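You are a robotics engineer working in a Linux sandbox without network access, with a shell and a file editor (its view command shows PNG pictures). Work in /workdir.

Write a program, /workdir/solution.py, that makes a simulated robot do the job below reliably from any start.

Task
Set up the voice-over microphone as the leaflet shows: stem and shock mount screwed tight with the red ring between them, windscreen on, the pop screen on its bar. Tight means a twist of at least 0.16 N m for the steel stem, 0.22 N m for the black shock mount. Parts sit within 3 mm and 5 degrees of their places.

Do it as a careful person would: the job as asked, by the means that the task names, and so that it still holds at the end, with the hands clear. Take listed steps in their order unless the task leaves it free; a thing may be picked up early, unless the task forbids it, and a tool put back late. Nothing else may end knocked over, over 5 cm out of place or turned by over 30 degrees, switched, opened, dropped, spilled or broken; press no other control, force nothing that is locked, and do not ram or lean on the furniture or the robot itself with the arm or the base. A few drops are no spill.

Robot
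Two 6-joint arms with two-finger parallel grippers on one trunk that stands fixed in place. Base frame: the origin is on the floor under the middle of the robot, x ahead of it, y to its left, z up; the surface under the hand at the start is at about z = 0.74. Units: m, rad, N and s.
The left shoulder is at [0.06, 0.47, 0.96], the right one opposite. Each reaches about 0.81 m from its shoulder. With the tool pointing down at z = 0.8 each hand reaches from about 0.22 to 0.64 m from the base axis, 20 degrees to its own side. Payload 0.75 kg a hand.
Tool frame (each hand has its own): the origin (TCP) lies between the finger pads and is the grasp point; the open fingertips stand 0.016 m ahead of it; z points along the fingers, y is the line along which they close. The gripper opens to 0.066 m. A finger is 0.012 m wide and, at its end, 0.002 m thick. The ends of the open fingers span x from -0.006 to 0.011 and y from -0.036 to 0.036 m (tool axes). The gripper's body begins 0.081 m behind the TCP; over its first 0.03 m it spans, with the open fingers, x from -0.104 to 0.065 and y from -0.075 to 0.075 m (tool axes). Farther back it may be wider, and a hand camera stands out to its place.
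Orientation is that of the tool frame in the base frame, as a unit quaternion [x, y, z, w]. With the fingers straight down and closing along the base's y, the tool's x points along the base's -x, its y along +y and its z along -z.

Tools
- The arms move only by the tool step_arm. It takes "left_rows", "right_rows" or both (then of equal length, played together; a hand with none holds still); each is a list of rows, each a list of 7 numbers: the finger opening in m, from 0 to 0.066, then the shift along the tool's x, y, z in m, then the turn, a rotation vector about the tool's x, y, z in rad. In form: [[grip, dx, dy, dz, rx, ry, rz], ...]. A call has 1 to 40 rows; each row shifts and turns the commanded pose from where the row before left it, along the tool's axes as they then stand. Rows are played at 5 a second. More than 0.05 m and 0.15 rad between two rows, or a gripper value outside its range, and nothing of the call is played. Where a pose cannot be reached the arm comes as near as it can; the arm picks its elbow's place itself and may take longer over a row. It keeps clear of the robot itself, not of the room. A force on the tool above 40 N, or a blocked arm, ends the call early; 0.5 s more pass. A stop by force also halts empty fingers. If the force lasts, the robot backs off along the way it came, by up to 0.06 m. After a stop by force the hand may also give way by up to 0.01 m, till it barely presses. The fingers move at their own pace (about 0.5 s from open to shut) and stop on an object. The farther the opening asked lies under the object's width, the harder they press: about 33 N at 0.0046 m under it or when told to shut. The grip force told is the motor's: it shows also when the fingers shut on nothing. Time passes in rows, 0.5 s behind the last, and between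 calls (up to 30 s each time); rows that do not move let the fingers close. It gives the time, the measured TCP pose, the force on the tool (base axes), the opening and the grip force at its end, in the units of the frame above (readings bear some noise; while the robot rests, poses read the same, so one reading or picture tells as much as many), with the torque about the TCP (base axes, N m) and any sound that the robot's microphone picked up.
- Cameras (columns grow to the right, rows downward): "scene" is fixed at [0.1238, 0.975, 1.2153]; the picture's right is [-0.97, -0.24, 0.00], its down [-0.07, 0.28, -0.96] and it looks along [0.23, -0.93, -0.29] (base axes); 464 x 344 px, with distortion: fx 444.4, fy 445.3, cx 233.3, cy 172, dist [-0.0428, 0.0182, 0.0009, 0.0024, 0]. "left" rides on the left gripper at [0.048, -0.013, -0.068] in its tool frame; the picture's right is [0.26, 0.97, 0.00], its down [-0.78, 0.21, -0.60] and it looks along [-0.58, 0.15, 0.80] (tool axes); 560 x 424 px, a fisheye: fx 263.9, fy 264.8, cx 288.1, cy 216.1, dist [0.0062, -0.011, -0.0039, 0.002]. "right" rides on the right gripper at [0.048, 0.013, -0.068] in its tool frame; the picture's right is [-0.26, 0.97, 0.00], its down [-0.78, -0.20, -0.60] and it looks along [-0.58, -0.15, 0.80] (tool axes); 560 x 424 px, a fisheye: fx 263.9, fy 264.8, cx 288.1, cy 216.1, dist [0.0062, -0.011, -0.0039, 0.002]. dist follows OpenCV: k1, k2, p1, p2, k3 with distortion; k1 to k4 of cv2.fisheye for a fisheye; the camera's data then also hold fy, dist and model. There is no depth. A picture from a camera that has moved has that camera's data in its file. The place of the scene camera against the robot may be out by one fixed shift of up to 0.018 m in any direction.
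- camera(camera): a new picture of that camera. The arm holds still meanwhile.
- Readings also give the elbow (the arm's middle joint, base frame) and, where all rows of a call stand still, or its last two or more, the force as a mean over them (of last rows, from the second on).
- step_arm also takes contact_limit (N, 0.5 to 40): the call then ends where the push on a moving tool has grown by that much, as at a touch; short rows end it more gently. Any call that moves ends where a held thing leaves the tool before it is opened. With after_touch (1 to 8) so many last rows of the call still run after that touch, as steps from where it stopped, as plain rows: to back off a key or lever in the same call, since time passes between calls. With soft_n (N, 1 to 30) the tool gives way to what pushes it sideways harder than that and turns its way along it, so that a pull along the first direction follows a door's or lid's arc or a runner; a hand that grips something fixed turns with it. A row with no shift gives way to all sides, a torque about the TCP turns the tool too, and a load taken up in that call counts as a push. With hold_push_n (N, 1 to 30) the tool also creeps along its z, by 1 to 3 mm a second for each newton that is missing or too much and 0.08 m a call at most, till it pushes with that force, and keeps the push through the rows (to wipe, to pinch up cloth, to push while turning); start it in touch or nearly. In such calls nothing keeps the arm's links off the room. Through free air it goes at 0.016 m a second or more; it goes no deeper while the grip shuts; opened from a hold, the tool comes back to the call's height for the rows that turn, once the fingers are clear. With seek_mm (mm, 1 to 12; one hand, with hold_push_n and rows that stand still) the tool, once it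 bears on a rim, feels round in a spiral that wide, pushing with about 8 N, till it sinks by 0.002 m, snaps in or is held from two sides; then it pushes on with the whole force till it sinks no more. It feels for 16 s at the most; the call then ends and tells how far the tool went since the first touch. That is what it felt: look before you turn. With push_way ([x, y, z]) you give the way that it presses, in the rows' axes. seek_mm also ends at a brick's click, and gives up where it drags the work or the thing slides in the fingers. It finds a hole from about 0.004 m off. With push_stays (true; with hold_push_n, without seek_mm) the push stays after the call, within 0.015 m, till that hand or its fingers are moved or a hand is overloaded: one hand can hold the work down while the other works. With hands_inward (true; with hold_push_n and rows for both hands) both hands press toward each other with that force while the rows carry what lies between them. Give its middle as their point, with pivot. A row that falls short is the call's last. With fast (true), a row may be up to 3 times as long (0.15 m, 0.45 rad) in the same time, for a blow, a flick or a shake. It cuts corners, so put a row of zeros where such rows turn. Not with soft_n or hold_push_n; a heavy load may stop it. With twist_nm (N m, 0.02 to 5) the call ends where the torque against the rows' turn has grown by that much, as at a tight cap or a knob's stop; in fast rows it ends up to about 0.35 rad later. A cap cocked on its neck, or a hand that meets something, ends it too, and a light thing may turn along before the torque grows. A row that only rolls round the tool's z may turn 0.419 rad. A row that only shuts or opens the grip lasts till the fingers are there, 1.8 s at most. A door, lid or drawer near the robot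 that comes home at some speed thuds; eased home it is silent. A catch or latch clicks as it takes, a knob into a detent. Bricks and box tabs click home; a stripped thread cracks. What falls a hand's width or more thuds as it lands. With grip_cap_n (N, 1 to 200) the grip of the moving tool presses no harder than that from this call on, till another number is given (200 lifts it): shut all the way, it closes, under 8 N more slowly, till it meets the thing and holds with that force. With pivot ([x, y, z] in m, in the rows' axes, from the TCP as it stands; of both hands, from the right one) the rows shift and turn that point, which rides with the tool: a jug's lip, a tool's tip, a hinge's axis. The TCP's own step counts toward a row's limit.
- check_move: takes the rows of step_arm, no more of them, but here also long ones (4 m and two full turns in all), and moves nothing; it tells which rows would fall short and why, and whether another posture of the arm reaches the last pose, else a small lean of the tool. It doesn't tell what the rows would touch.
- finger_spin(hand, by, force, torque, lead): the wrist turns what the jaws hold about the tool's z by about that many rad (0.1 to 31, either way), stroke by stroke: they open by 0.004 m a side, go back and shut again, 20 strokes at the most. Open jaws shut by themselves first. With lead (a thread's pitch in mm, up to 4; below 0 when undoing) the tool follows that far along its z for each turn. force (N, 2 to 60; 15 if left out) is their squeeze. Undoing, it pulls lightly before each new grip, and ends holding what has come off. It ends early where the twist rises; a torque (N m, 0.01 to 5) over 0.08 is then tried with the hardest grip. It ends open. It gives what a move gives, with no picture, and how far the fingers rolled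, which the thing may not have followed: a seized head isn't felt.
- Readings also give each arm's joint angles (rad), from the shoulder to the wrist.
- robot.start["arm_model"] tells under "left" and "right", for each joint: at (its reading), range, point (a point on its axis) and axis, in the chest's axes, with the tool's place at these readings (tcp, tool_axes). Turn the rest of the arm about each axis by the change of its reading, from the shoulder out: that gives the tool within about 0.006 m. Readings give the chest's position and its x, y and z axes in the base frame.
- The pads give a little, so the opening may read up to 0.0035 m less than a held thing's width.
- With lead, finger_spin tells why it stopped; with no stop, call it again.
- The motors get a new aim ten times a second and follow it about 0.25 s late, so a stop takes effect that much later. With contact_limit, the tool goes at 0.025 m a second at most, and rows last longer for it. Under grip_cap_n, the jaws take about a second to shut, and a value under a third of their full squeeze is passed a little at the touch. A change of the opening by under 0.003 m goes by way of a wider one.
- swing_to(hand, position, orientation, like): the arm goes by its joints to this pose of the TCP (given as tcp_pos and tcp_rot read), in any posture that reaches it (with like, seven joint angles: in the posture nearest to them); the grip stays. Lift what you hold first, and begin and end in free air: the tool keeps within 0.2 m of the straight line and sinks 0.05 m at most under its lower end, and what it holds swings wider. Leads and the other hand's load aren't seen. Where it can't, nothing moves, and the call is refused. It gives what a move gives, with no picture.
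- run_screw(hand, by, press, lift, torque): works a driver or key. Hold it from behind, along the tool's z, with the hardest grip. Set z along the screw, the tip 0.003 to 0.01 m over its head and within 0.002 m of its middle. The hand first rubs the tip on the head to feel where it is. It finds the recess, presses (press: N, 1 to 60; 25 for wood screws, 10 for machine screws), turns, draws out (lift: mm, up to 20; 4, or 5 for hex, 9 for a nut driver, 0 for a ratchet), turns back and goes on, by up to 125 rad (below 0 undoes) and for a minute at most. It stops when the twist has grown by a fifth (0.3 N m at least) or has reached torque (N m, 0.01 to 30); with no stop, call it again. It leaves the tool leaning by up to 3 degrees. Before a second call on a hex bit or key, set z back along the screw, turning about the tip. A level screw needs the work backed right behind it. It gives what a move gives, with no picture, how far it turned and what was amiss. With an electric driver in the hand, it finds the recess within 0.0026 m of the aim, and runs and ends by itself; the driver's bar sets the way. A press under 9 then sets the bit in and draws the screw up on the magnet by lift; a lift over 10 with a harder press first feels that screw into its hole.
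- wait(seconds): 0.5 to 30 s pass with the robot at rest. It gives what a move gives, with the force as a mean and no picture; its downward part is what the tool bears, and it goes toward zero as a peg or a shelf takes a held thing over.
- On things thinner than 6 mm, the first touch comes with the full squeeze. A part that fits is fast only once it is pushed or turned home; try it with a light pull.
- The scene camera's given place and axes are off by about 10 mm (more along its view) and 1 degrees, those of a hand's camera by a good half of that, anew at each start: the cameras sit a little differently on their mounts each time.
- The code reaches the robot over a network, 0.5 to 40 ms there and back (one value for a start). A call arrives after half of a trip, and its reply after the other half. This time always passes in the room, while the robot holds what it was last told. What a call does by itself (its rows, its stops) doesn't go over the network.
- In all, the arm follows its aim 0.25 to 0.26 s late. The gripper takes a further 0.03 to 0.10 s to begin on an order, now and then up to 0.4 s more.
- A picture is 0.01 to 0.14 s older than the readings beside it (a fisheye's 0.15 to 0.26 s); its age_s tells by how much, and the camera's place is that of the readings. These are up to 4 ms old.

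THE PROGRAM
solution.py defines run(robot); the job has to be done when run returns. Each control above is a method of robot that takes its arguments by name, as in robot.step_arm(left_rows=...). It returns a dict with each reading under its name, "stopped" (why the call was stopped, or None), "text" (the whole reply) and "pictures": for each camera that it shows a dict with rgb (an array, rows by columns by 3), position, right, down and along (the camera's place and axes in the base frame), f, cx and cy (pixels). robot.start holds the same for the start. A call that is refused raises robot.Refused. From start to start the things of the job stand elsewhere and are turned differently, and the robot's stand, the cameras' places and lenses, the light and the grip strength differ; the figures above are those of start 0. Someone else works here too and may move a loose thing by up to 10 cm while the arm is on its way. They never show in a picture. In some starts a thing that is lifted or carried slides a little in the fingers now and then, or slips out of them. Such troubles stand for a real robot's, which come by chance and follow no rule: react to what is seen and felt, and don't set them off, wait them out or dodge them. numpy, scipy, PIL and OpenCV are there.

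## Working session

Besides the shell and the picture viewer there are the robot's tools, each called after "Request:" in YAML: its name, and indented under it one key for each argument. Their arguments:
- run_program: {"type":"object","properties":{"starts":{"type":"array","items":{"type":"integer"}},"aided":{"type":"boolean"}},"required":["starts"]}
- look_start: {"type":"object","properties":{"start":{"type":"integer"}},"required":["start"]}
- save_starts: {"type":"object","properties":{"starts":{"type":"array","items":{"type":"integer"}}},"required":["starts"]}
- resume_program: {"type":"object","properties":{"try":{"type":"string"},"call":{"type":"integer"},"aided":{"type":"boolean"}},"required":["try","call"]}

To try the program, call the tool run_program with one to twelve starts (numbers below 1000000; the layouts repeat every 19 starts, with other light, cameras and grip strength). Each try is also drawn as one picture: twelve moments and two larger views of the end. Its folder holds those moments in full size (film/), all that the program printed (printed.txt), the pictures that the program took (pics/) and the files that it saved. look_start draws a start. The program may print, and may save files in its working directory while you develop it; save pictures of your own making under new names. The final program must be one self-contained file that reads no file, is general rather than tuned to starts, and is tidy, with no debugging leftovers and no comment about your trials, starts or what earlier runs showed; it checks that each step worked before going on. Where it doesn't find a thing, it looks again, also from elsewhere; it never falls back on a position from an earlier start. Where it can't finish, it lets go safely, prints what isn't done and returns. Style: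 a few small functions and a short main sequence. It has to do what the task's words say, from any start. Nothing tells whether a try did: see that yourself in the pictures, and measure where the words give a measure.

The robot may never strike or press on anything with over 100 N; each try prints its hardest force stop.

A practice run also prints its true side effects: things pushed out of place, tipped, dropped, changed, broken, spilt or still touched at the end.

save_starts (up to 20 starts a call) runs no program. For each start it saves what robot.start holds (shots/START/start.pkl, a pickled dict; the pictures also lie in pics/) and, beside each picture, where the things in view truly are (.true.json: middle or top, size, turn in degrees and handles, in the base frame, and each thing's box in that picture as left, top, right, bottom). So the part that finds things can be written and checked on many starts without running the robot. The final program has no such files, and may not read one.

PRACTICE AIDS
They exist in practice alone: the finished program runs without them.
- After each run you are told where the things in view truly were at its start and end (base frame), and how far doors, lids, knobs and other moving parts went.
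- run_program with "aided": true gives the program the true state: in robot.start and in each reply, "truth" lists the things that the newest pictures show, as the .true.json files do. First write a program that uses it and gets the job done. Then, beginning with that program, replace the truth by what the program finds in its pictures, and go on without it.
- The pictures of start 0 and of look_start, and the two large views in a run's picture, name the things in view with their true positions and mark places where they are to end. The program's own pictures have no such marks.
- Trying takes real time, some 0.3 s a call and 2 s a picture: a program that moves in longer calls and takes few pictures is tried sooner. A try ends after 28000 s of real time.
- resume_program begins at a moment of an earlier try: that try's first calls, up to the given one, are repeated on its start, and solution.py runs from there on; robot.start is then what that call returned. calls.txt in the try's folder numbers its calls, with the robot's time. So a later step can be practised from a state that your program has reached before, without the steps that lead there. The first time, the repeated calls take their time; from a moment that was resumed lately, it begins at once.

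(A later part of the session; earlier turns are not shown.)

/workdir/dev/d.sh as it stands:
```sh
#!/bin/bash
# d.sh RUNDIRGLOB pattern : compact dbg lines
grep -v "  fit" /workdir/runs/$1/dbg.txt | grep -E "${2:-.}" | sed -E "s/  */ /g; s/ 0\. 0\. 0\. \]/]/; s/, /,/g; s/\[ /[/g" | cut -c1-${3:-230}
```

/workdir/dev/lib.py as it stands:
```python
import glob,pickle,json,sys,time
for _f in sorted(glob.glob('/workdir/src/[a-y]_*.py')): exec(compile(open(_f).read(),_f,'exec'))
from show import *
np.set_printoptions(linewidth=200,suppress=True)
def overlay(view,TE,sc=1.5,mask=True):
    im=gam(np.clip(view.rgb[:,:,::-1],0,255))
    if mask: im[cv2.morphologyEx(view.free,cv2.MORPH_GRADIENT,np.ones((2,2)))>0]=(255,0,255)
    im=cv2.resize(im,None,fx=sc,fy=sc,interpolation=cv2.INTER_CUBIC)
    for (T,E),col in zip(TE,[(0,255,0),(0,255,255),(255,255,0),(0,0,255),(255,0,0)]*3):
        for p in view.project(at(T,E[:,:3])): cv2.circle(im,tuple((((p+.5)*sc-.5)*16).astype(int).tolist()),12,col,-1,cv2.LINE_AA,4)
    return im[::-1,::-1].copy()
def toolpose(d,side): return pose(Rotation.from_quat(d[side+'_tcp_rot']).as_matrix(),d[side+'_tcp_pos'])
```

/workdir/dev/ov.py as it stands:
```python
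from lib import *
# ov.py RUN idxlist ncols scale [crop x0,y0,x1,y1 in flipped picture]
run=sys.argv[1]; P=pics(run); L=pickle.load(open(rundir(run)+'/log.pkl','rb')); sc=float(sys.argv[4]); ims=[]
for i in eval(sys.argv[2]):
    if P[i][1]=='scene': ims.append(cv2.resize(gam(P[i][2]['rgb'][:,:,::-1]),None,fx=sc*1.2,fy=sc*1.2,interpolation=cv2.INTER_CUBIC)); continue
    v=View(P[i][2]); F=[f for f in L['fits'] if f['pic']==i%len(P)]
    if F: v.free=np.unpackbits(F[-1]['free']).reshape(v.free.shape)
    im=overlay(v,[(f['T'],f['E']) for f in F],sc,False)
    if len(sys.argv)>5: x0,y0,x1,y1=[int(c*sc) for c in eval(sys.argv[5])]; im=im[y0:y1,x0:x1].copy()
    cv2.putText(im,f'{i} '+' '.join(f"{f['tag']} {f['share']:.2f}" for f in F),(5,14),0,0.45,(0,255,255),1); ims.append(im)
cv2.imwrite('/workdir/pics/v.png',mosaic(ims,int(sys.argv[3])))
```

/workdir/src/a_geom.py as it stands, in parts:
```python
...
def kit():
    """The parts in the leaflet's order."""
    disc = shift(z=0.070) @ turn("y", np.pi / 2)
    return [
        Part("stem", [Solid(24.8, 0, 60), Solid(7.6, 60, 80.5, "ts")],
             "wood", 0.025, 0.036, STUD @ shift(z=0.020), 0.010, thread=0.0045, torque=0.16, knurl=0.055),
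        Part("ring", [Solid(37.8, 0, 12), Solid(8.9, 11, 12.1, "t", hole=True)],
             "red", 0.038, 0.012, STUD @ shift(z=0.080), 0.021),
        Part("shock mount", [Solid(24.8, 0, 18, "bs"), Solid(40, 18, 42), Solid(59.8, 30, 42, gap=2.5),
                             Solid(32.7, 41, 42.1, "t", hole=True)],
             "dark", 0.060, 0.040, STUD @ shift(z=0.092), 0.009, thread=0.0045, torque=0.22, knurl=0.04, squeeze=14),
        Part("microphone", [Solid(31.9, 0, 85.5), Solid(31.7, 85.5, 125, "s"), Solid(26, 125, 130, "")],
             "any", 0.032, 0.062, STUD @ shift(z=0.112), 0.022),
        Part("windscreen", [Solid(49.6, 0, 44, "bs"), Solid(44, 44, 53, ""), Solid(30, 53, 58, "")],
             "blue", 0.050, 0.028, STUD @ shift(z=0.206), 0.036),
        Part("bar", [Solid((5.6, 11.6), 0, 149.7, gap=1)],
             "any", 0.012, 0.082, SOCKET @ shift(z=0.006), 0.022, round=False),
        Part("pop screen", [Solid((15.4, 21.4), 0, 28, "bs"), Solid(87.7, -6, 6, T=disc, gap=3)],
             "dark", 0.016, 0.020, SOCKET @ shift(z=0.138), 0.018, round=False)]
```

```bash
cd /workdir && for s in 20 25 28; do echo == $s; dev/d.sh 015_start$s "stroke|FAIL|<<|miss|gap" 250 | sed -E 's/^\[[0-9]+ p[0-9]+ [0-9]+s\] //; s/(gap [^F]*) F.*(\[\(.*)/\1 \2/; s/(lag [^ ]*) .*/\1/; s/shock mount //' | awk '/^miss|^stroke /{printf "%s ", $0; next} {print}'; done; dev/d.sh 015_start29 . 200 | head -20; grep "fit" runs/015_start29/dbg.txt | head -30
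```

```text
== 20
stem gap [30.17 0.16 23.57] [([30.0,0.0],-89.0,0,[24.0,105.0])] 
strokes 1.15 left 11 0.0 [32.9 0.78 85. -23.49 178.46 0. ]
stem gap [30.11 0.11 23.85] [([30.0,0.0],-89.0,0,[24.0,105.0])] 
miss [-0.2 -1.6 1. ] stroke 0.07 idle 0.04 raw 0.09 32.7 0.024 lag 0.2 stem gap [29.95 0.02 23.48] [([30.0,0.0],120.0,0,[24.0,105.0])] 
miss [0.1 -0.7 1.3] stroke 0.04 idle 0.04 raw 0.02 33.4 0.0241 lag -0.1 stem gap [29.95 0.05 22.84] [([30.0,0.0],-31.0,0,[23.0,104.0])] 
miss [-0.9 0.1 0.7] stroke 0.03 idle 0.04 raw 0.02 33.0 0.0241 lag 0.4 stem gap [29.95 -0.09 22.47] [([30.0,0.0],-180.0,0,[23.0,104.0])] 
miss [-0.6 0.1 0.8] stroke 0.05 idle 0.04 raw 0.04 33.2 0.0239 lag 0.2 stem gap [29.96 -0.04 22.09] [([30.0,0.0],31.0,0,[22.0,103.0])] 
miss [0.1 0.1 -0.1] stroke 0.07 idle 0.04 raw 0.03 32.8 0.0242 lag 0.3 stem gap [30.01 -0.05 21.38] [([30.0,0.0],-119.0,0,[22.0,103.0])] 
miss [-0.4 -0.3 0.7] stroke 0.05 idle 0.04 raw 0.06 32.7 0.0241 lag 0.5 stem gap [29.89 -0.08 20.85] [([30.0,0.0],91.0,0,[21.0,102.0])] 
miss [-0.2 -0.2 -0.5] stroke 0.02 idle 0.04 raw 0.03 32.5 0.0243 lag 0.2 stem gap [30.02 0.01 20.43] [([30.0,0.0],-58.0,0,[21.0,102.0])] 
miss [-0.1 0.2 0.2] stroke 0.03 idle 0.04 raw 0.01 33.3 0.024 lag 0.3 stem gap [29.97 0.07 19.93] [([30.0,0.0],152.0,0,[20.0,101.0])] 
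miss [-0.3 0.5 0.9] stroke 0.23 idle 0.04 raw 0.24 33.2 0.0243 lag 1.7 stem gap [30.07 0.01 19.67] [([30.0,0.0],90.0,0,[20.0,101.0])] 
miss [0.1 0.2 0.9] stroke 0.21 idle 0.04 raw 0.23 33.4 0.0239 lag 1.7 stem gap [30.08 0.04 19.53] [([30.0,0.0],90.0,0,[20.0,101.0])] 
miss [-0.6 0. 0.6] stroke 0.24 idle 0.04 raw 0.22 32.4 0.024 lag 1.5 stem gap [29.99 0.04 19.74] [([30.0,0.0],91.0,0,[20.0,101.0])] 
FAILED the ring is no longer where it was
ring gap [30.43 -0.47 80.29] [([31.0,0.0],97.0,0,[80.0,92.0])] 
gap [30.22 0.21 96.51] [([31.0,0.0],-90.0,0,[96.0,138.0])] 
strokes 1.36 left 11 0.0 [32.9 0.78 142. -23.49 178.46 0. ]
gap [30.28 -0.05 96.4] [([31.0,0.0],-90.0,0,[96.0,138.0])] 
miss [-0.2 -0. -0. ] stroke 0.0 idle 0.03 raw 0.04 12.2 0.0573 lag 0.5 gap [30.04 -0.07 96.26] [([31.0,1.0],121.0,0,[96.0,138.0])] 
miss [0.1 -0.9 0.1] stroke 0.1 idle 0.03 raw 0.07 12.5 0.0574 lag 0.4 gap [30.09 -0.09 95.73] [([31.0,1.0],-29.0,0,[96.0,138.0])] 
miss [0.2 -0.2 0. ] stroke 0.09 idle 0.03 raw 0.06 12.5 0.0572 lag 0.2 gap [30.04 -0.19 95.18] [([31.0,1.0],-179.0,0,[95.0,137.0])] 
miss [-0. -0. 0.3] stroke 0.05 idle 0.03 raw 0.02 12.3 0.0573 lag 0.2 gap [30.07 -0.17 94.66] [([31.0,1.0],31.0,0,[95.0,137.0])] 
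miss [-0.2 -0.3 0.3] stroke 0.08 idle 0.03 raw 0.08 12.4 0.0572 lag 0.3 gap [30.02 -0.22 94.2] [([31.0,1.0],-119.0,0,[94.0,136.0])] 
miss [0.1 -0.1 0.5] stroke 0.09 idle 0.03 raw 0.06 12.8 0.0575 lag 0.4 gap [30.01 -0.09 93.63] [([31.0,1.0],91.0,0,[93.0,135.0])] 
miss [-1.1 0.7 0.9] stroke 0.04 idle 0.03 raw 0.05 12.4 0.0575 lag 0.5 gap [30. -0.15 93.18] [([31.0,1.0],-59.0,0,[93.0,135.0])] 
miss [0.2 -0.2 0.8] stroke 0.07 idle 0.03 raw 0.05 12.4 0.0574 lag 0.2 gap [29.85 -0.31 92.71] [([32.0,1.0],151.0,0,[92.0,134.0])] 
miss [-0.7 0.6 0.6] stroke 0.78 idle 0.03 raw 0.79 14.7 0.058 lag 4.8 gap [30.02 -0.28 92.18] [([32.0,1.0],9.0,0,[92.0,134.0])] 
miss [-0.7 0.5 -0.3] stroke -0.67 idle 0.03 raw 0.26 4.6 0.038 lag 5.7 << step_arm stopped in row 2 (left hand): the held thing left the tool; the commanded pose is now the measured one
FAILED the left arm has stopped: stopped in row 2 (left hand): the held thing left the tool; the commanded pose is now the measured one
== 25
stem gap [30.07 0.14 23.82] [([30.0,-1.0],-90.0,0,[24.0,105.0])] 
strokes 1.78 right 8 10.000000000000028 [30. 1.22 85.37 -122.05 122.05 10.68]
stem gap [30.15 0.09 23.57] [([30.0,-1.0],-90.0,0,[24.0,105.0])] 
miss [0.7 0.5 2. ] stroke 0.0 idle -0.01 raw 0.04 24.8 0.0241 lag -0.1 stem gap [30.2 0.05 23.39] [([30.0,0.0],164.0,0,[24.0,105.0])] 
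miss [-0.2 0.3 1.2] stroke 0.03 idle -0.01 raw 0.05 25.3 0.0241 lag -0.0 stem gap [30.14 0.03 23.34] [([30.0,0.0],60.0,0,[24.0,105.0])] 
miss [-0. 0.3 1. ] stroke 0.04 idle -0.01 raw 0.04 25.1 0.0243 lag 0.7 stem gap [30.13 -0.02 22.98] [([30.0,0.0],-44.0,0,[23.0,104.0])] 
miss [-0.9 0.2 0.3] stroke 0.09 idle -0.01 raw 0.09 24.3 0.0241 lag 0.1 stem gap [30.15 0.06 22.62] [([30.0,0.0],-150.0,0,[23.0,104.0])] 
miss [0.3 0. 0.1] stroke 0.02 idle -0.01 raw 0.03 25.1 0.0241 lag 0.1 stem gap [30.21 0.07 21.9] [([30.0,0.0],105.0,0,[23.0,104.0])] 
miss [0.3 -0.6 -0.3] stroke 0.05 idle -0.01 raw 0.05 25.3 0.0243 lag 0.7 stem gap [30.18 0.01 21.65] [([30.0,0.0],-1.0,0,[22.0,103.0])] 
miss [0.4 -0.4 0.3] stroke 0.03 idle -0.01 raw 0.04 24.9 0.0245 lag 0.0 stem gap [30.17 0.03 21.23] [([30.0,0.0],-106.0,0,[22.0,103.0])] 
miss [0.7 -0.8 0.3] stroke 0.04 idle -0.01 raw 0.05 25.3 0.0241 lag 0.3 stem gap [30.19 0.08 21.2] [([30.0,0.0],147.0,0,[22.0,103.0])] 
miss [-1.3 0.7 -0.8] stroke 0.0 idle -0.01 raw 0.0 24.9 0.0241 lag -0.2 stem gap [30.17 0.07 20.66] [([30.0,-1.0],41.0,0,[21.0,102.0])] 
miss [-0.6 0.6 0.2] stroke -0.01 idle -0.01 raw 0.0 25.4 0.0245 lag -0.1 stem gap [30.05 0.11 20.08] [([30.0,-1.0],-63.0,0,[21.0,102.0])] 
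miss [-0.8 -0.8 0. ] stroke 0.06 idle -0.01 raw 0.06 24.7 0.0239 lag 0.1 stem gap [30.05 0.04 19.77] [([30.0,-1.0],-168.0,0,[20.0,101.0])] 
miss [-0.1 -0.2 0.6] stroke 0.34 idle -0.01 raw 0.35 24.5 0.0243 lag 2.0 stem gap [30.04 0.13 19.42] [([30.0,-1.0],90.0,0,[20.0,101.0])] 
miss [-0.5 -0.3 -0.6] stroke 0.42 idle -0.01 raw 0.43 24.8 0.0247 lag 2.1 stem gap [30.05 0.12 19.3] [([30.0,-1.0],90.0,0,[20.0,101.0])] 
miss [-0.2 0.3 0.6] stroke 0.34 idle -0.01 raw 0.34 24.4 0.0243 lag 2.3 stem gap [30.05 0.11 19.34] [([30.0,-1.0],89.0,0,[20.0,101.0])] 
FAILED the ring is no longer where it was
ring gap [30.81 0.65 80.01] [([31.0,0.0],-93.0,0,[80.0,92.0])] 
gap [30.15 0.26 96.21] [([30.0,-1.0],-75.0,0,[96.0,138.0])] 
strokes 1.74 right 9 20.0 [30.16 -0.58 142.42 -131.89 101.2 23.26]
gap [29.89 -0.09 96.29] [([30.0,-1.0],-75.0,0,[96.0,138.0])] 
miss [-0.3 -0.6 -0.4] stroke -0.02 idle 0.08 raw 0.06 11.7 0.0594 lag 0.4 gap [30.02 0.23 96.07] [([30.0,-1.0],165.0,0,[96.0,138.0])] 
miss [0.1 0. -0.1] stroke -0.01 idle 0.08 raw 0.06 12.2 0.0593 lag 0.2 gap [29.92 0.29 95.59] [([30.0,-1.0],44.0,0,[96.0,138.0])] 
miss [-1.1 0.3 1. ] stroke -0.01 idle 0.08 raw 0.07 12.2 0.0594 lag 0.1 gap [29.98 0.19 95.15] [([30.0,-1.0],-76.0,0,[95.0,137.0])] 
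miss [-0.7 -0.4 -0.4] stroke 0.04 idle 0.08 raw 0.11 12.1 0.0597 lag 0.0 gap [29.87 0.19 94.86] [([30.0,-1.0],163.0,0,[95.0,137.0])] 
miss [-0.3 0.7 -0.2] stroke -0.0 idle 0.08 raw 0.08 12.5 0.0594 lag 0.2 gap [29.94 0.3 94.44] [([30.0,-1.0],43.0,0,[94.0,136.0])] 
miss [0.4 0.3 -1. ] stroke -0.03 idle 0.08 raw 0.05 12.1 0.0593 lag -0.4 gap [30. 0.29 94.04] [([30.0,-1.0],-78.0,0,[94.0,136.0])] 
miss [0.3 -0.8 -1.2] stroke 0.01 idle 0.08 raw 0.08 12.0 0.0592 lag 0.2 gap [29.81 0.22 93.53] [([30.0,-1.0],162.0,0,[93.0,135.0])] 
miss [0.1 -0.1 -1.6] stroke 0.02 idle 0.08 raw 0.1 11.7 0.0593 lag 0.3 gap [30.04 0.3 93.08] [([30.0,-1.0],42.0,0,[93.0,135.0])] 
miss [-0.2 -0.6 -0.6] stroke -0.02 idle 0.08 raw 0.06 12.2 0.0596 lag 0.6 gap [30.02 0.3 92.7] [([30.0,-1.0],-79.0,0,[93.0,135.0])] 
miss [0.7 0. -0.9] stroke -0.02 idle 0.08 raw 0.06 14.9 0.0591 lag 0.6 gap [29.95 0.23 92.21] [([30.0,-1.0],161.0,0,[92.0,134.0])] 
miss [-0.5 0.5 -1.3] stroke 0.23 idle 0.08 raw 0.37 12.9 0.0587 lag 1.2 gap [29.78 0.18 92.16] [([30.0,-2.0],77.0,0,[92.0,134.0])] 
miss [0.2 -0.2 -0.6] stroke -0.24 idle 0.08 raw 0.03 5.7 0.0026 lag -4.3 << step_arm stopped in row 2 (right hand): the held thing left the tool; the commanded pose is now the measured one
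FAILED the right arm has stopped: stopped in row 2 (right hand): the held thing left the tool; the commanded pose is now the measured one
== 28
stem gap [30.12 0.03 24.06] [([30.0,0.0],30.0,0,[24.0,105.0])] 
strokes 2.12 left 7 30.0 [27.6 0. 85.16 0. 150. 0. ]
stem gap [30.08 -0.08 24.39] [([30.0,0.0],30.0,0,[24.0,105.0])] 
miss [-1.1 -0.4 -0.2] stroke 0.02 idle 0.1 raw 0.07 28.0 0.024 lag -0.5 stem gap [29.99 0.02 23.65] [([30.0,0.0],-62.0,0,[24.0,105.0])] 
miss [-0.7 0.6 0.2] stroke 0.02 idle 0.1 raw 0.08 27.9 0.0243 lag -0.2 stem gap [30.09 0.02 23.34] [([30.0,0.0],-153.0,0,[24.0,105.0])] 
miss [-0.7 -0.4 -0.4] stroke 0.05 idle 0.1 raw 0.12 28.2 0.024 lag -0.3 stem gap [30.1 0.01 22.91] [([31.0,0.0],116.0,0,[23.0,104.0])] 
miss [0.5 0.1 -0.4] stroke 0.01 idle 0.1 raw 0.09 27.7 0.024 lag -0.4 stem gap [30.15 0.07 22.66] [([31.0,0.0],26.0,0,[23.0,104.0])] 
miss [0.9 -0.9 0.5] stroke -0.0 idle 0.1 raw 0.09 28.1 0.0241 lag -0.3 stem gap [30.21 0.1 22.33] [([31.0,0.0],-65.0,0,[23.0,104.0])] 
miss [1.4 -0.3 -0.1] stroke 0.01 idle 0.1 raw 0.1 27.9 0.0241 lag -0.4 stem gap [30.09 -0.03 22.09] [([30.0,0.0],-155.0,0,[23.0,104.0])] 
miss [-0.5 0. -0.4] stroke -0.0 idle 0.1 raw 0.07 27.8 0.0244 lag -0.5 stem gap [30.2 0.09 21.68] [([30.0,0.0],114.0,0,[22.0,103.0])] 
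miss [0.3 -0.2 1. ] stroke -0.01 idle 0.1 raw 0.07 28.3 0.0242 lag -0.5 stem gap [30.07 -0.01 21.46] [([31.0,0.0],24.0,0,[22.0,103.0])] 
miss [0.2 0.3 -0.7] stroke 0.02 idle 0.1 raw 0.1 28.2 0.024 lag -0.4 stem gap [30.1 0.02 21.15] [([31.0,0.0],-67.0,0,[22.0,103.0])] 
miss [0.1 -0.5 -0.4] stroke 0.06 idle 0.1 raw 0.14 27.8 0.0241 lag 0.2 stem gap [30.19 0.09 20.73] [([31.0,0.0],-156.0,0,[21.0,102.0])] 
miss [1.6 0.3 1. ] stroke 0.02 idle 0.1 raw 0.11 27.9 0.0241 lag -0.5 stem gap [30.17 0.23 20.22] [([31.0,0.0],113.0,0,[21.0,102.0])] 
miss [-0.4 0.5 0.5] stroke 0.03 idle 0.1 raw 0.09 28.4 0.0239 lag -0.3 stem gap [30.07 0.1 20.12] [([31.0,0.0],23.0,0,[21.0,102.0])] 
miss [-0.6 0.2 -0.4] stroke 0.08 idle 0.1 raw 0.14 27.4 0.0243 lag -0.2 stem gap [30.1 0.16 19.46] [([31.0,0.0],-67.0,0,[20.0,101.0])] 
miss [1.6 0.4 0.3] stroke 0.35 idle 0.1 raw 0.44 28.1 0.0243 lag 1.1 stem gap [30.13 0.13 19.36] [([31.0,0.0],-149.0,0,[20.0,101.0])] 
miss [-0. -1.1 0.5] stroke 0.29 idle 0.1 raw 0.39 27.6 0.0244 lag 1.2 stem gap [30.09 0.15 19.4] [([31.0,0.0],-150.0,0,[20.0,101.0])] 
miss [0.2 -1.4 -1.2] stroke 0.3 idle 0.1 raw 0.35 27.8 0.0241 lag 0.6 stem gap [30.15 0.1 19.46] [([31.0,0.0],-150.0,0,[20.0,101.0])] 
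ring gap [30.19 -0.13 80.34] [([32.0,-1.0],-24.0,0,[80.0,92.0])] 
gap [30.02 0.24 96.61] [([32.0,-1.0],-74.0,0,[96.0,138.0])] 
strokes 2.1 left 7 30.0 [27.6 0. 142.16 0. 150. 0. ]
gap [29.99 -0.06 96.81] [([32.0,-1.0],-74.0,0,[96.0,138.0])] 
miss [-1.4 -1. -0.6] stroke 0.08 idle 0.12 raw 0.15 12.5 0.0571 lag 0.1 gap [29.96 0.53 96.2] [([32.0,-1.0],-165.0,0,[96.0,138.0])] 
miss [-0.5 -0.1 -0.2] stroke 0.01 idle 0.12 raw 0.1 12.7 0.0576 lag -0.2 gap [30.15 0.43 95.85] [([32.0,-1.0],104.0,0,[96.0,138.0])] 
miss [-0.8 -0. -0.5] stroke 0.03 idle 0.12 raw 0.13 12.9 0.0573 lag 0.2 gap [30.08 0.48 95.46] [([32.0,-1.0],14.0,0,[95.0,137.0])] 
miss [0.2 -0.1 -0.3] stroke 0.04 idle 0.12 raw 0.14 12.4 0.0577 lag 0.2 gap [30.04 0.46 95.08] [([32.0,-1.0],-76.0,0,[95.0,137.0])] 
miss [-0.9 -0.2 -0.5] stroke 0.01 idle 0.12 raw 0.09 12.9 0.0573 lag -0.2 gap [30.15 0.53 94.89] [([32.0,-1.0],-166.0,0,[95.0,137.0])] 
miss [-0.1 0.3 -0. ] stroke 0.09 idle 0.12 raw 0.17 12.6 0.0577 lag 0.3 gap [30.14 0.37 94.64] [([32.0,-1.0],104.0,0,[95.0,137.0])] 
miss [-0.6 -0.5 -0. ] stroke 0.07 idle 0.12 raw 0.16 12.5 0.0575 lag 0.6 gap [30.17 0.42 94.2] [([32.0,-1.0],14.0,0,[94.0,136.0])] 
miss [-0.3 -0.4 -0.7] stroke 0.01 idle 0.12 raw 0.11 12.6 0.0574 lag 0.5 gap [30.27 0.54 93.87] [([32.0,-1.0],-76.0,0,[94.0,136.0])] 
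miss [0.5 0.4 0.1] stroke 0.02 idle 0.12 raw 0.13 13.6 0.0576 lag -0.0 gap [30.21 0.49 93.61] [([32.0,-1.0],-166.0,0,[94.0,136.0])] 
miss [1. 0.1 0.1] stroke 0.02 idle 0.12 raw 0.13 12.7 0.0574 lag 0.2 gap [30.07 0.53 93.28] [([32.0,-1.0],104.0,0,[93.0,135.0])] 
miss [-0.1 0.4 1.1] stroke 0.03 idle 0.12 raw 0.12 12.8 0.0575 lag 0.2 gap [30.2 0.62 93.] [([32.0,-1.0],14.0,0,[93.0,135.0])] 
miss [-0.3 -0.2 -0.2] stroke 0.06 idle 0.12 raw 0.15 12.9 0.0573 lag -0.2 gap [30.2 0.42 92.81] [([32.0,-1.0],-76.0,0,[93.0,135.0])] 
miss [-0.4 0.7 0.2] stroke 0.07 idle 0.12 raw 0.16 12.5 0.0575 lag -0.2 gap [30.17 0.58 92.42] [([32.0,-1.0],-167.0,0,[92.0,134.0])] 
miss [0.7 0. 0.5] stroke 0.11 idle 0.12 raw 0.22 12.5 0.0577 lag 0.7 gap [30.13 0.44 92.04] [([32.0,-1.0],104.0,0,[92.0,134.0])] 
miss [-0.6 -0.5 -0.3] stroke 0.39 idle 0.12 raw 0.5 12.2 0.0576 lag 1.2 gap [30.12 0.74 91.97] [([32.0,0.0],78.0,0,[92.0,134.0])] 
miss [-0.3 -0.1 -1. ] stroke 0.1 idle 0.12 raw 0.24 13.0 0.0577 lag 0.5 gap [30.09 0.17 92.] [([31.0,-1.0],75.0,0,[92.0,134.0])] 
miss [-0.7 -0.1 1. ] stroke -0.05 idle 0.12 raw 0.07 12.5 0.0576 lag 0.5 gap [30.16 0.59 92.13] [([31.0,0.0],74.0,0,[92.0,134.0])] 
miss [-0.2 0.3 0.2] stroke 0.34 idle 0.12 raw 0.49 12.4 0.0572 lag 2.1 gap [30.09 2.02 92.06] [([32.0,3.0],74.0,0,[92.0,134.0])] 
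miss [0.2 0.5 -0.1] stroke 0.46 idle 0.12 raw 0.62 13.6 0.0571 lag 1.8 gap [30.09 0.96 92.06] [([31.0,3.0],72.0,0,[92.0,134.0])] 
miss [0.2 0.6 0.5] stroke 0.35 idle 0.12 raw 0.52 13.1 0.0569 lag 1.7 gap [30.11 0.72 92.09] [([30.0,3.0],71.0,0,[92.0,134.0])] 
microphone gap [29.94 -0.2 114.87] [([31.0,3.0],-124.0,0,[112.0,242.0])] 
windscreen gap [30.75 -0.42 206.82] [([31.0,3.0],-105.0,0,[206.0,264.0])] 
bar gap [-41.29 -0.19 6.21] [([-41.0,3.0],-90.0,0,[6.0,156.0])] 
pop screen gap [-42.74 -0.42 138.3] [([-42.0,3.0],-90.0,0,[138.0,252.0])] 
[17 p4 18s] travel right 0.66 [-18.34 -200.36 218.85] [-153.76 -371.15 331.96] [-153.76 -371.15 331.96]
[33 p9 36s] plan stem 0.75 right [20,45,45]
[33 p9 36s] travel left 50.66 [-30.32 212.52 201.62] [-173.07 523.83 327.63] [-173.07 523.83 327.63]
[33 p9 36s] FAILED the left hand's way is blocked
[33 p9 36s] stem lost [-70. 110. 0. 0. 0. 0.] F [10.0,1.3,3.0] [-0.07,-0.21,0.0] w 0.066 0.0 [([-70.0,110.0],-90.0,0,[0.0,81.0])] 
[33 p9 36s] plan stem 0.75 right [20,45,45]
[33 p9 36s] travel left 50.66 [-30.32 212.52 201.62] [-173.07 523.83 327.63] [-173.07 523.83 327.63]
[33 p9 36s] FAILED the left hand's way is blocked
[33 p9 36s] stem lost [-70. 110. 0. 0. 0. 0.] F [10.0,1.3,3.0] [-0.07,-0.21,0.0] w 0.066 0.0 [([-70.0,110.0],-90.0,0,[0.0,81.0])] 
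[33 p9 36s] plan stem 0.75 right [20,45,45]
[33 p9 36s] travel left 50.66 [-30.32 212.52 201.62] [-173.07 523.83 327.63] [-173.07 523.83 327.63]
[33 p9 36s] FAILED the left hand's way is blocked
[33 p9 36s] stem lost [-70. 110. 0. 0. 0. 0.] F [10.0,1.3,3.0] [-0.07,-0.21,0.0] w 0.066 0.0 [([-70.0,110.0],-90.0,0,[0.0,81.0])] 
[33 p9 36s] Traceback (most recent call last):
 File "solution.py",line 947,in run
 _run0(_Proxy(robot))
 ~~~~~^^^^^^^^^^^^^^^
 File "solution.py",line 907,in run
 insert(B,H,b); release(B,H); gap(B,H,part)
 ~~~~~~^^^^^^^^^
[9 p1 10s]   fit find_mount: share 0.98 n 200 |u| 1.0 d [ -0.7   0.2   0.5 -10.8  -1.1  -0.6]
[9 p1 10s]   fit find_mount: share 0.99 n 200 |u| 1.0 d [ -0.6   0.2   0.4 -11.3  -0.3  -0.6]
[11 p2 12s]   fit correct: share 0.91 n 239 |u| 1.1 d [ -1.5  -0.7  -0.2  10.6 -15.7 -12.8]
[11 p2 12s]   fit correct: share 0.98 n 310 |u| 0.4 d [ 0.1  0.1 -0.  -1.2  0.2 -0.3]
[14 p3 15s]   fit correct: share 0.93 n 287 |u| 1.7 d [ 0.5 -2.8  0.5  2.5 -0.4  1.1]
[14 p3 15s]   fit correct: share 0.97 n 299 |u| 0.4 d [ 0.  -0.1  0.1 -0.1  0.4 -0.5]
[17 p4 18s]   fit correct: share 0.88 n 225 |u| 0.9 d [-0.8 -0.   0.8  0.8  0.7  0.4]
[17 p4 18s]   fit correct: share 1.00 n 203 |u| 1.1 d [-0.2  0.1  0.2  0.7 -0.2  0.3]
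[25 p6 29s]   fit find_mount: share 0.98 n 200 |u| 1.2 d [ 0.7  0.1 -1.7  2.9  9.   2.8]
[25 p6 29s]   fit find_mount: share 0.93 n 200 |u| 1.3 d [ 0.7  0.1 -1.7  3.6 10.4  3.3]
[27 p7 31s]   fit correct: share 1.00 n 157 |u| 1.6 d [  6.9  -3.4 -12.8  36.1  17.   32.8]
[27 p7 31s]   fit correct: share 0.96 n 184 |u| 2.1 d [ 0.1 -1.2  2.4  4.  18.9  2.9]
[30 p8 34s]   fit correct: share 1.00 n 215 |u| 2.5 d [-4.2  1.4 -1.2  1.5 -1.4  0.3]
[30 p8 34s]   fit correct: share 0.98 n 204 |u| 1.5 d [-0.4  0.4 -0.  -0.8 -0.1 -0.7]
[33 p9 36s]   fit correct: share 1.00 n 123 |u| 3.4 d [ 4.4 -5.2  1.1 -1.3 -1.7  0.3]
[33 p9 36s]   fit correct: share 1.00 n 179 |u| 1.1 d [-0.3 -0.1  0.1 -0.5 -0.8  0.2]
```

```bash
cd /workdir && for r in 011_start3 011_start4 010_start1; do echo == $r; grep -v "  fit" runs/$r/dbg.txt | awk '/plan shock/{f=1} /plan micro/{f=0} f' | grep -E "released|^\[[^]]*\] \[\([-0-9]|tight" | sed -E 's/ F .*(\[\(\[)/ \1/; s/, /,/g' | cut -c1-700; done; grep -B3 "FAILED the ring" runs/015_start2[05]/dbg.txt | cut -c1-200
```

```text
== 011_start3
[305 p52 336s] shock mount released [29.46 -0.44 96.97  0.04 -0.11 14.95] [([30.0,0.0],20.0,0,[96.0,138.0])] 
[393 p62 464s] [(0.12,132.0,0.5),(0.14,127.0,0.3),(0.12,122.0,0.3),(0.13,116.0,0.1),(0.13,112.0,0.3),(0.09,107.0,0.2),(0.09,102.0,0.3),(0.11,97.0,0.5),(0.04,92.0,0.1),(0.04,87.0,0.1),(0.01,82.0,0.1),(-0.01,77.0,0.1),(0.0,72.0,0.3),(0.01,67.0,0.2),(0.04,61.0,-0.3),(0.05,56.0,-0.2),(0.07,51.0,-0.2),(0.09,46.0,-0.2),(0.07,42.0,0.2),(0.08,36.0,-0.4),(0.1,32.0,-0.2),(0.09,26.0,-0.3),(0.1,22.0,-0.3),(0.09,17.0,-0.1)]
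[423 p63 490s] [(0.11,12.0,0.6),(0.11,7.0,0.4),(0.11,1.0,0.3),(0.17,-3.0,0.6),(0.13,-8.0,0.5),(0.14,-13.0,0.4),(0.13,-18.0,0.4),(0.1,-24.0,0.3),(0.1,-29.0,0.2),(0.08,-34.0,0.1),(0.08,-39.0,0.0),(0.0,-44.0,0.1),(0.04,-48.0,0.2),(0.03,-54.0,0.1),(0.03,-59.0,-0.1),(0.04,-64.0,0.1),(0.04,-69.0,0.0),(0.1,-74.0,-0.1),(0.06,-79.0,-0.2),(0.08,-84.0,0.0),(0.09,-89.0,-0.5),(0.11,-94.0,-0.4),(0.1,-99.0,-0.0),(0.09,-104.0,-0.4)]
[453 p64 515s] [(0.08,-110.0,0.6),(0.14,-115.0,0.6),(0.14,-120.0,0.4),(0.13,-125.0,0.3),(0.12,-130.0,0.2),(0.09,-135.0,0.1),(0.1,-140.0,0.5),(0.09,-145.0,0.3),(0.1,-150.0,0.1),(0.09,-155.0,0.1),(0.12,-160.0,-0.1),(0.17,-165.0,0.1),(0.29,-169.0,0.6),(0.32,-174.0,0.8),(0.43,-178.0,1.3),(0.27,-178.0,0.9),(0.23,-178.0,0.9),(0.49,-179.0,1.7),(0.67,178.0,2.4),(0.81,174.0,3.1),(0.93,171.0,4.3),(0.84,168.0,3.9),(0.84,168.0,3.6),(0.3,167.0,1.0)]
[462 p65 525s] [(0.36,167.0,1.6),(0.38,167.0,2.1),(0.69,167.0,2.8)]
[467 p66 529s] shock mount tight [29.94 -0.64 91.52  0.    0.    0.  ] [([30.0,-1.0],167.0,0,[92.0,134.0])] 
== 011_start4
[352 p59 412s] shock mount released [29.82  0.14 96.06  0.04 -0.26 29.04] [([32.0,2.0],-64.0,0,[96.0,138.0])] 
[568 p91 707s] shock mount tight [ 30.     0.03 100.18   0.     0.     0.  ] [([-4.0,-24.0],-51.0,180,[20.0,62.0])] 
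== 010_start1
[212 p52 356s] shock mount released [29.53  0.72 97.75 -0.02 -0.24  0.46] [([32.0,0.0],-90.0,0,[96.0,138.0])] 
[278 p64 507s] shock mount tight [29.64  0.24 92.29  0.    0.    0.  ] [([31.0,0.0],75.0,0,[92.0,134.0])] 
runs/015_start20/dbg.txt-[152 p30 239s]   fit correct: share 0.97 n 97 |u| 1.2 d [-0.9 -0.1 -0.  -0.1  0.1 -0.6]
runs/015_start20/dbg.txt-[152 p30 239s]   fit correct: share 0.98 n 381 |u| 0.8 d [ 0.1  0.   0.1 -0.4  0.3  0.7]
runs/015_start20/dbg.txt-[152 p30 239s]   fit fit:ring share 0.00 n 112 |u| 0.1 d [0.1 0.  0.  0.  0.  0. ]
runs/015_start20/dbg.txt:[152 p30 239s] FAILED the ring is no longer where it was
--
runs/015_start25/dbg.txt-[173 p33 257s]   fit correct: share 1.00 n 49 |u| 0.7 d [-0.3 -0.2  0.2 -0.7 -0.6 -0.8]
runs/015_start25/dbg.txt-[173 p33 257s]   fit correct: share 0.00 n 0 |u| 0.0 d [0. 0. 0. 0. 0. 0.]
runs/015_start25/dbg.txt-[173 p33 257s]   fit fit:ring share 0.13 n 113 |u| 0.8 d [-0.3 -0.8  0.   0.   0.   0. ]
runs/015_start25/dbg.txt:[173 p33 257s] FAILED the ring is no longer where it was
```

```bash
cd /workdir/dev && n=$(grep "FAILED the ring" ../runs/015_start20/dbg.txt | sed -E 's/.* p([0-9]+) .*/\1/'); python3 ov.py 15_20 "[$n-1,$n,-3,-2]" 2 1.4
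```

```text
(no output)
```

View /workdir/pics/v.png

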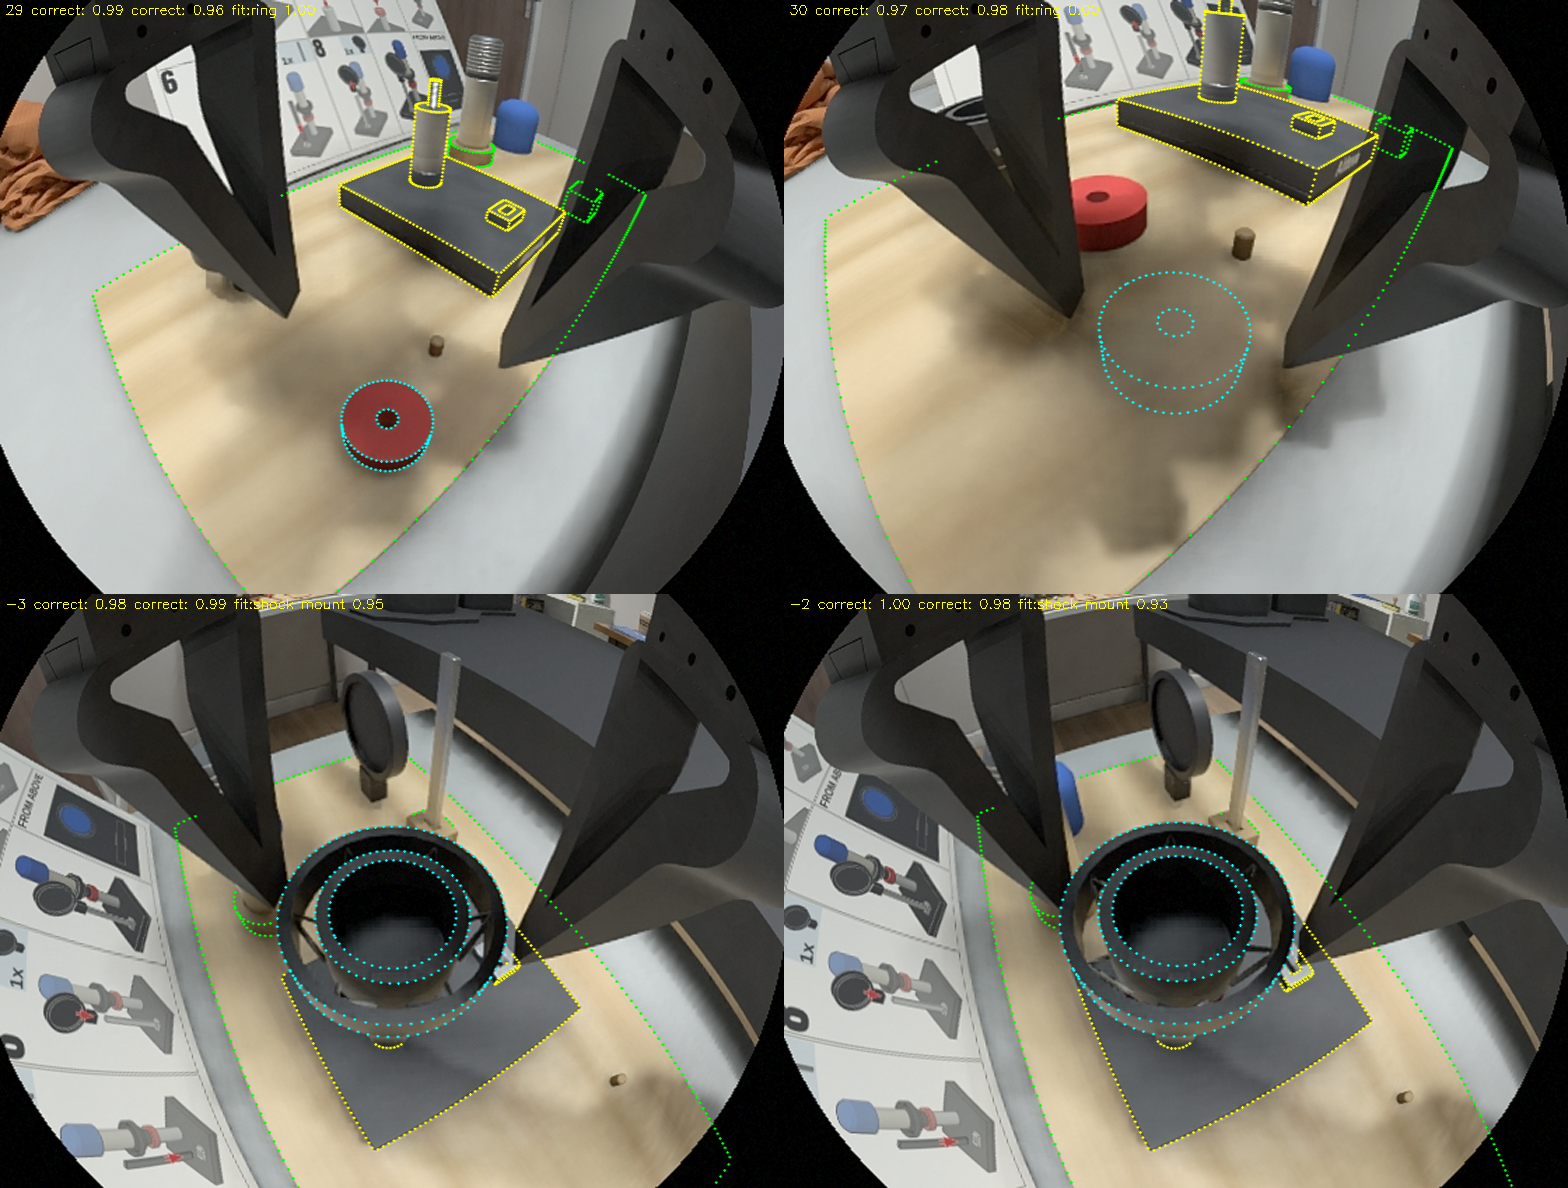

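```bash
cd /workdir && for s in 20 25 28; do echo == $s; dev/d.sh 015_start$s "stroke " 300 | tail -6 | sed -E 's/idle.*lag/lag/'; done; grep -v "  fit" runs/011_start4/dbg.txt | awk '/plan shock/{f=1} /plan micro/{f=0} f' | grep -E "miss|turned|<<" | sed -E 's/ F .*(w 0[^ ]*) .*(\[\(\[)/ \1 \2/; s/, /,/g; s/  */ /g' | cut -c1-160 | head -14; cat runs/015_start20/printed.txt | head
```

```text
== 20
[246 p49 378s] stroke 0.08 lag 0.3 [([31.0,1.0],-119.0,0,[94.0,136.0])] [([31.0,1.0],91.0,0,[20.0,101.0])] [([1.0,0.0],-90.0,0,[0.0,30.0])]
[253 p50 391s] stroke 0.09 lag 0.4 [([31.0,1.0],91.0,0,[93.0,135.0])] [([31.0,1.0],91.0,0,[20.0,101.0])] [([1.0,1.0],-89.0,0,[0.0,30.0])]
[260 p51 405s] stroke 0.04 lag 0.5 [([31.0,1.0],-59.0,0,[93.0,135.0])] [([31.0,1.0],91.0,0,[20.0,101.0])] [([1.0,1.0],-89.0,0,[0.0,30.0])]
[267 p52 418s] stroke 0.07 lag 0.2 [([32.0,1.0],151.0,0,[92.0,134.0])] [([32.0,1.0],91.0,0,[20.0,101.0])] [([2.0,1.0],-89.0,0,[0.0,30.0])]
[274 p53 431s] stroke 0.78 lag 4.8 [([32.0,1.0],9.0,0,[92.0,134.0])] [([32.0,1.0],91.0,0,[20.0,101.0])] [([2.0,1.0],-89.0,0,[0.0,30.0])]
[281 p54 445s] stroke -0.67 lag 5.7 [([54.0,4.0],-21.0,2,[94.0,138.0])] [([56.0,3.0],63.0,2,[23.0,104.0])] [([31.0,16.0],-118.0,2,[0.0,34.0])]
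== 25
[286 p54 419s] stroke 0.01 lag 0.2 [([30.0,-1.0],162.0,0,[93.0,136.0])] [([30.0,-1.0],89.0,0,[20.0,101.0])] [([0.0,0.0],-91.0,0,[0.0,30.0])]
[293 p55 431s] stroke 0.02 lag 0.3 [([30.0,-1.0],42.0,0,[93.0,135.0])] [([30.0,-1.0],89.0,0,[20.0,101.0])] [([0.0,0.0],-91.0,0,[0.0,30.0])]
[300 p56 444s] stroke -0.02 lag 0.6 [([30.0,-1.0],-79.0,0,[93.0,135.0])] [([30.0,-1.0],89.0,0,[20.0,101.0])] [([0.0,0.0],-91.0,0,[0.0,30.0])]
[307 p57 456s] stroke -0.02 lag 0.6 [([30.0,-1.0],161.0,0,[92.0,134.0])] [([30.0,-1.0],89.0,0,[20.0,101.0])] [([0.0,0.0],-91.0,0,[0.0,30.0])]
[314 p58 469s] stroke 0.23 lag 1.2 [([30.0,-2.0],77.0,0,[92.0,134.0])] [([30.0,-2.0],89.0,0,[20.0,101.0])] [([0.0,-1.0],-91.0,0,[0.0,30.0])]
[321 p59 482s] stroke -0.24 lag -4.3 [([35.0,-27.0],62.0,0,[92.0,134.0])] [([35.0,-27.0],75.0,0,[20.0,101.0])] [([6.0,-19.0],-105.0,0,[0.0,30.0])]
== 28
[355 p62 473s] stroke 0.39 lag 1.2 [([32.0,0.0],78.0,0,[92.0,134.0])] [([32.0,0.0],-150.0,0,[20.0,101.0])] [([2.0,0.0],-90.0,0,[0.0,30.0])]
[362 p63 483s] stroke 0.1 lag 0.5 [([31.0,-1.0],75.0,0,[92.0,134.0])] [([31.0,-1.0],-151.0,0,[20.0,101.0])] [([1.0,0.0],-91.0,0,[0.0,30.0])]
[369 p64 494s] stroke -0.05 lag 0.5 [([31.0,0.0],74.0,0,[92.0,134.0])] [([31.0,0.0],-151.0,0,[20.0,101.0])] [([1.0,1.0],-90.0,0,[0.0,30.0])]
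[376 p65 504s] stroke 0.34 lag 2.1 [([32.0,3.0],74.0,0,[92.0,134.0])] [([32.0,3.0],-149.0,0,[20.0,101.0])] [([2.0,3.0],-89.0,0,[0.0,30.0])]
[383 p66 515s] stroke 0.46 lag 1.8 [([31.0,3.0],72.0,0,[92.0,134.0])] [([31.0,3.0],-150.0,0,[20.0,101.0])] [([1.0,2.0],-90.0,0,[0.0,30.0])]
[390 p67 526s] stroke 0.35 lag 1.7 [([30.0,3.0],71.0,0,[92.0,134.0])] [([30.0,3.0],-150.0,0,[20.0,101.0])] [([0.0,3.0],-90.0,0,[0.0,30.0])]
[342 p56 402s] << step_arm the left tool went since the first touch: [-0.0016,0.0041,-0.0015]
[349 p58 410s] << step_arm left hand out of reach,approached as far as the arm can: row 1 (row 1: the arm can't take that pose from this posture; short by 0.0 m
[353 p59 414s] << step_arm left hand out of reach,approached as far as the arm can: row 1 (row 1: the arm can't take that pose from this posture; short by 0.014
[356 p60 418s] miss [-21.5 12.6 -17.6]
[360 p61 422s] << step_arm stopped in row 7 (left hand): the held thing left the tool; the commanded pose is now the measured one
[360 p61 422s] shock mount turned [29.89 0.2 96.35 0. 0. 0. ] w 0.0 [([32.0,1.0],-75.0,0,[96.0,138.0])] 
[363 p61 427s] miss [-11.9 -19.4 3. ]
[367 p62 432s] shock mount turned [30. 0.07 95.58 0. 0. 0. ] w 0.0001 [([-4.0,-24.0],-51.0,180,[20.0,62.0])] 
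[370 p62 437s] miss [ -6.9 -12.3 1.8]
[374 p63 442s] shock mount turned [29.91 0.17 95.15 0. 0. 0. ] w 0.0003 [([-4.0,-24.0],-51.0,180,[20.0,62.0])] 
[377 p63 447s] miss [-4.4 -6.6 1.4]
[381 p64 452s] shock mount turned [29.97 0.14 95.79 0. 0. 0. ] w 0.0 [([-4.0,-24.0],-51.0,180,[20.0,62.0])] 
[384 p64 457s] miss [-2.7 -4.8 0.4]
[388 p65 462s] shock mount turned [29.92 -0.3 96.83 0. 0. 0. ] w 0.0 [([-4.0,-24.0],-51.0,180,[20.0,62.0])] 
```

```bash
cd /workdir && for r in 011_start3 011_start4; do echo == $r; grep -v "  fit" runs/$r/dbg.txt | awk '/plan stem/{f=1} /plan ring/{f=0} f' | grep -E "released|^\[[^]]*\] \[\([-0-9]|tight" | sed -E 's/ F .*(\[\(\[)/ \1/; s/, /,/g' | cut -c1-600 | (head -1; tail -4); done;  grep -v "  fit" runs/011_start3/dbg.txt | awk '/plan stem/{f=1} /plan ring/{f=0} f' | grep -E "^\[[^]]*\] \[\([-0-9]" | sed -E 's/, /,/g' | tail -2;  grep -v "  fit" runs/011_start4/dbg.txt | awk '/plan stem/{f=1} /plan ring/{f=0} f' | grep -E "^\[[^]]*\] \[\([-0-9]" | sed -E 's/, /,/g' | tail -3; python3 - <<'E'
import pickle
L=pickle.load(open('/workdir/runs/015_start28/log.pkl','rb'))
print(L['calls'][-3][2]['truth'][:9])
E
```

```text
== 011_start3
[66 p19 74s] stem released [ 30.24   0.05  23.54  -0.37   0.09 -14.64] [([30.0,0.0],-106.0,0,[24.0,105.0])] 
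== 011_start4
[71 p19 85s] stem released [30.07 -0.07 23.76  0.41  0.31 29.64] [([30.0,0.0],-57.0,0,[24.0,105.0])] 
[206 p30 229s] [(0.07,-117.0,0.2),(0.1,-122.0,0.1),(0.05,-127.0,0.5),(0.08,-132.0,0.5),(0.1,-137.0,0.6),(0.09,-142.0,0.7),(0.09,-147.0,0.4),(0.05,-152.0,0.5),(0.04,-157.0,0.6),(0.07,-162.0,0.4),(-0.02,-167.0,0.3),(-0.03,-172.0,0.4),(0.02,-177.0,0.6),(0.0,178.0,0.4),(0.03,173.0,0.5),(-0.03,168.0,0.5),(0.0,163.0,0.6),(0.06,158.0,0.6),(0.04,153.0,0.5),(0.03,148.0,0.3),(0.05,143.0,0.6),(0.03,139.0,0.8),(0.04,133.0,0.2),(0.05,128.0,0.5)]
[231 p31 250s] [(0.07,123.0,0.1),(0.07,119.0,0.6),(0.09,114.0,0.6),(0.11,109.0,0.5),(0.11,104.0,0.3),(0.14,99.0,0.5),(0.1,95.0,0.8),(0.26,92.0,1.5),(0.26,88.0,1.7),(0.25,85.0,1.7),(0.25,82.0,1.9),(0.25,79.0,1.8),(0.23,79.0,1.2),(0.18,79.0,1.4),(0.28,79.0,1.9),(0.24,78.0,1.9),(0.2,78.0,1.2),(0.2,78.0,1.1),(0.29,78.0,1.8)]
[233 p35 266s] [(0.15,-52.0,0.4),(0.08,-57.0,0.3),(0.14,-62.0,0.3),(0.08,-67.0,0.0),(0.09,-72.0,0.3),(0.1,-77.0,0.5),(0.08,-82.0,0.8),(0.01,-87.0,0.3),(0.04,-92.0,0.4),(0.04,-97.0,0.4),(0.06,-102.0,0.4),(0.12,-107.0,0.3),(0.15,-111.0,0.6),(0.15,-117.0,0.4),(0.12,-122.0,0.3)]
[254 p36 284s] [(0.14,-127.0,0.3),(0.11,-132.0,0.0),(0.14,-137.0,0.3),(0.12,-142.0,0.3),(0.12,-147.0,0.2),(0.06,-152.0,0.1),(0.04,-156.0,0.4),(0.03,-161.0,0.4),(0.01,-166.0,0.7),(0.08,-171.0,0.4),(0.06,-176.0,0.6),(0.12,179.0,0.4),(0.09,174.0,0.6),(0.13,169.0,0.1),(0.16,164.0,0.6)]
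[275 p37 303s] [(0.11,159.0,0.3),(0.13,154.0,0.1),(0.18,149.0,0.2),(0.22,144.0,0.1),(0.19,140.0,0.4),(0.26,137.0,0.8),(0.27,135.0,1.0),(0.28,132.0,0.8),(0.27,129.0,0.9),(0.29,126.0,1.3),(0.35,123.0,0.6),(0.22,123.0,0.8),(0.37,123.0,1.1),(0.45,123.0,1.4),(0.37,123.0,1.0)]
[{'name': 'red damper ring', 'centre': [0.496, 0.023, 0.835], 'size': [0.038, 0.038, 0.012], 'yaw': -24.0, 'tilt': 0, 'foot_top_z': [0.829, 0.841]}, {'name': 'silver microphone', 'centre': [0.496, 0.023, 0.926], 'size': [0.032, 0.032, 0.13], 'yaw': -124.0, 'tilt': 0, 'foot_top_z': [0.861, 0.991]}, {'name': 'blue windscreen', 'centre': [0.496, 0.023, 0.984], 'size': [0.05, 0.05, 0.058], 'yaw': -105.0, 'tilt': 0, 'foot_top_z': [0.955, 1.013]}, {'name': 'flat steel bar', 'centre': [0.423, 0.023, 0.83], 'size': [0.012, 0.006, 0.15], 'yaw': -90.0, 'tilt': 0, 'foot_top_z': [0.755, 0.905]}, {'name': 'round pop screen', 'centre': [0.423, 0.023, 0.944], 'size': [0.088, 0.016, 0.114], 'yaw': -90.0, 'tilt': 0, 'foot_top_z': [0.887, 1.001]}, {'name': 'steel stem', 'centre': [0.496, 0.023, 0.81], 'size': [0.025, 0.025, 0.081], 'yaw': -150.0, 'tilt': 0, 'foot_top_z': [0.769, 0.85]}, {'name': 'black shock mount', 'centre': [0.496, 0.023, 0.862], 'size': [0.06, 0.06, 0.042], 'yaw': 72.0, 'tilt': 0, 'foot_top_z': [0.841, 0.883]}, {'name': 'microphone foot', 'centre': [0.466, 0.023, 0.764], 'size': [0.11, 0.14, 0.03], 'yaw': -90.0, 'tilt': 0, 'foot_top_z': [0.749, 0.779]}, {'name': 'microphone parts board', 'centre': [0.466, 0.02, 0.755], 'size': [0.5, 0.24, 0.031], 'yaw': -90.0, 'tilt': 0, 'foot_top_z': [0.74, 0.771]}]
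```

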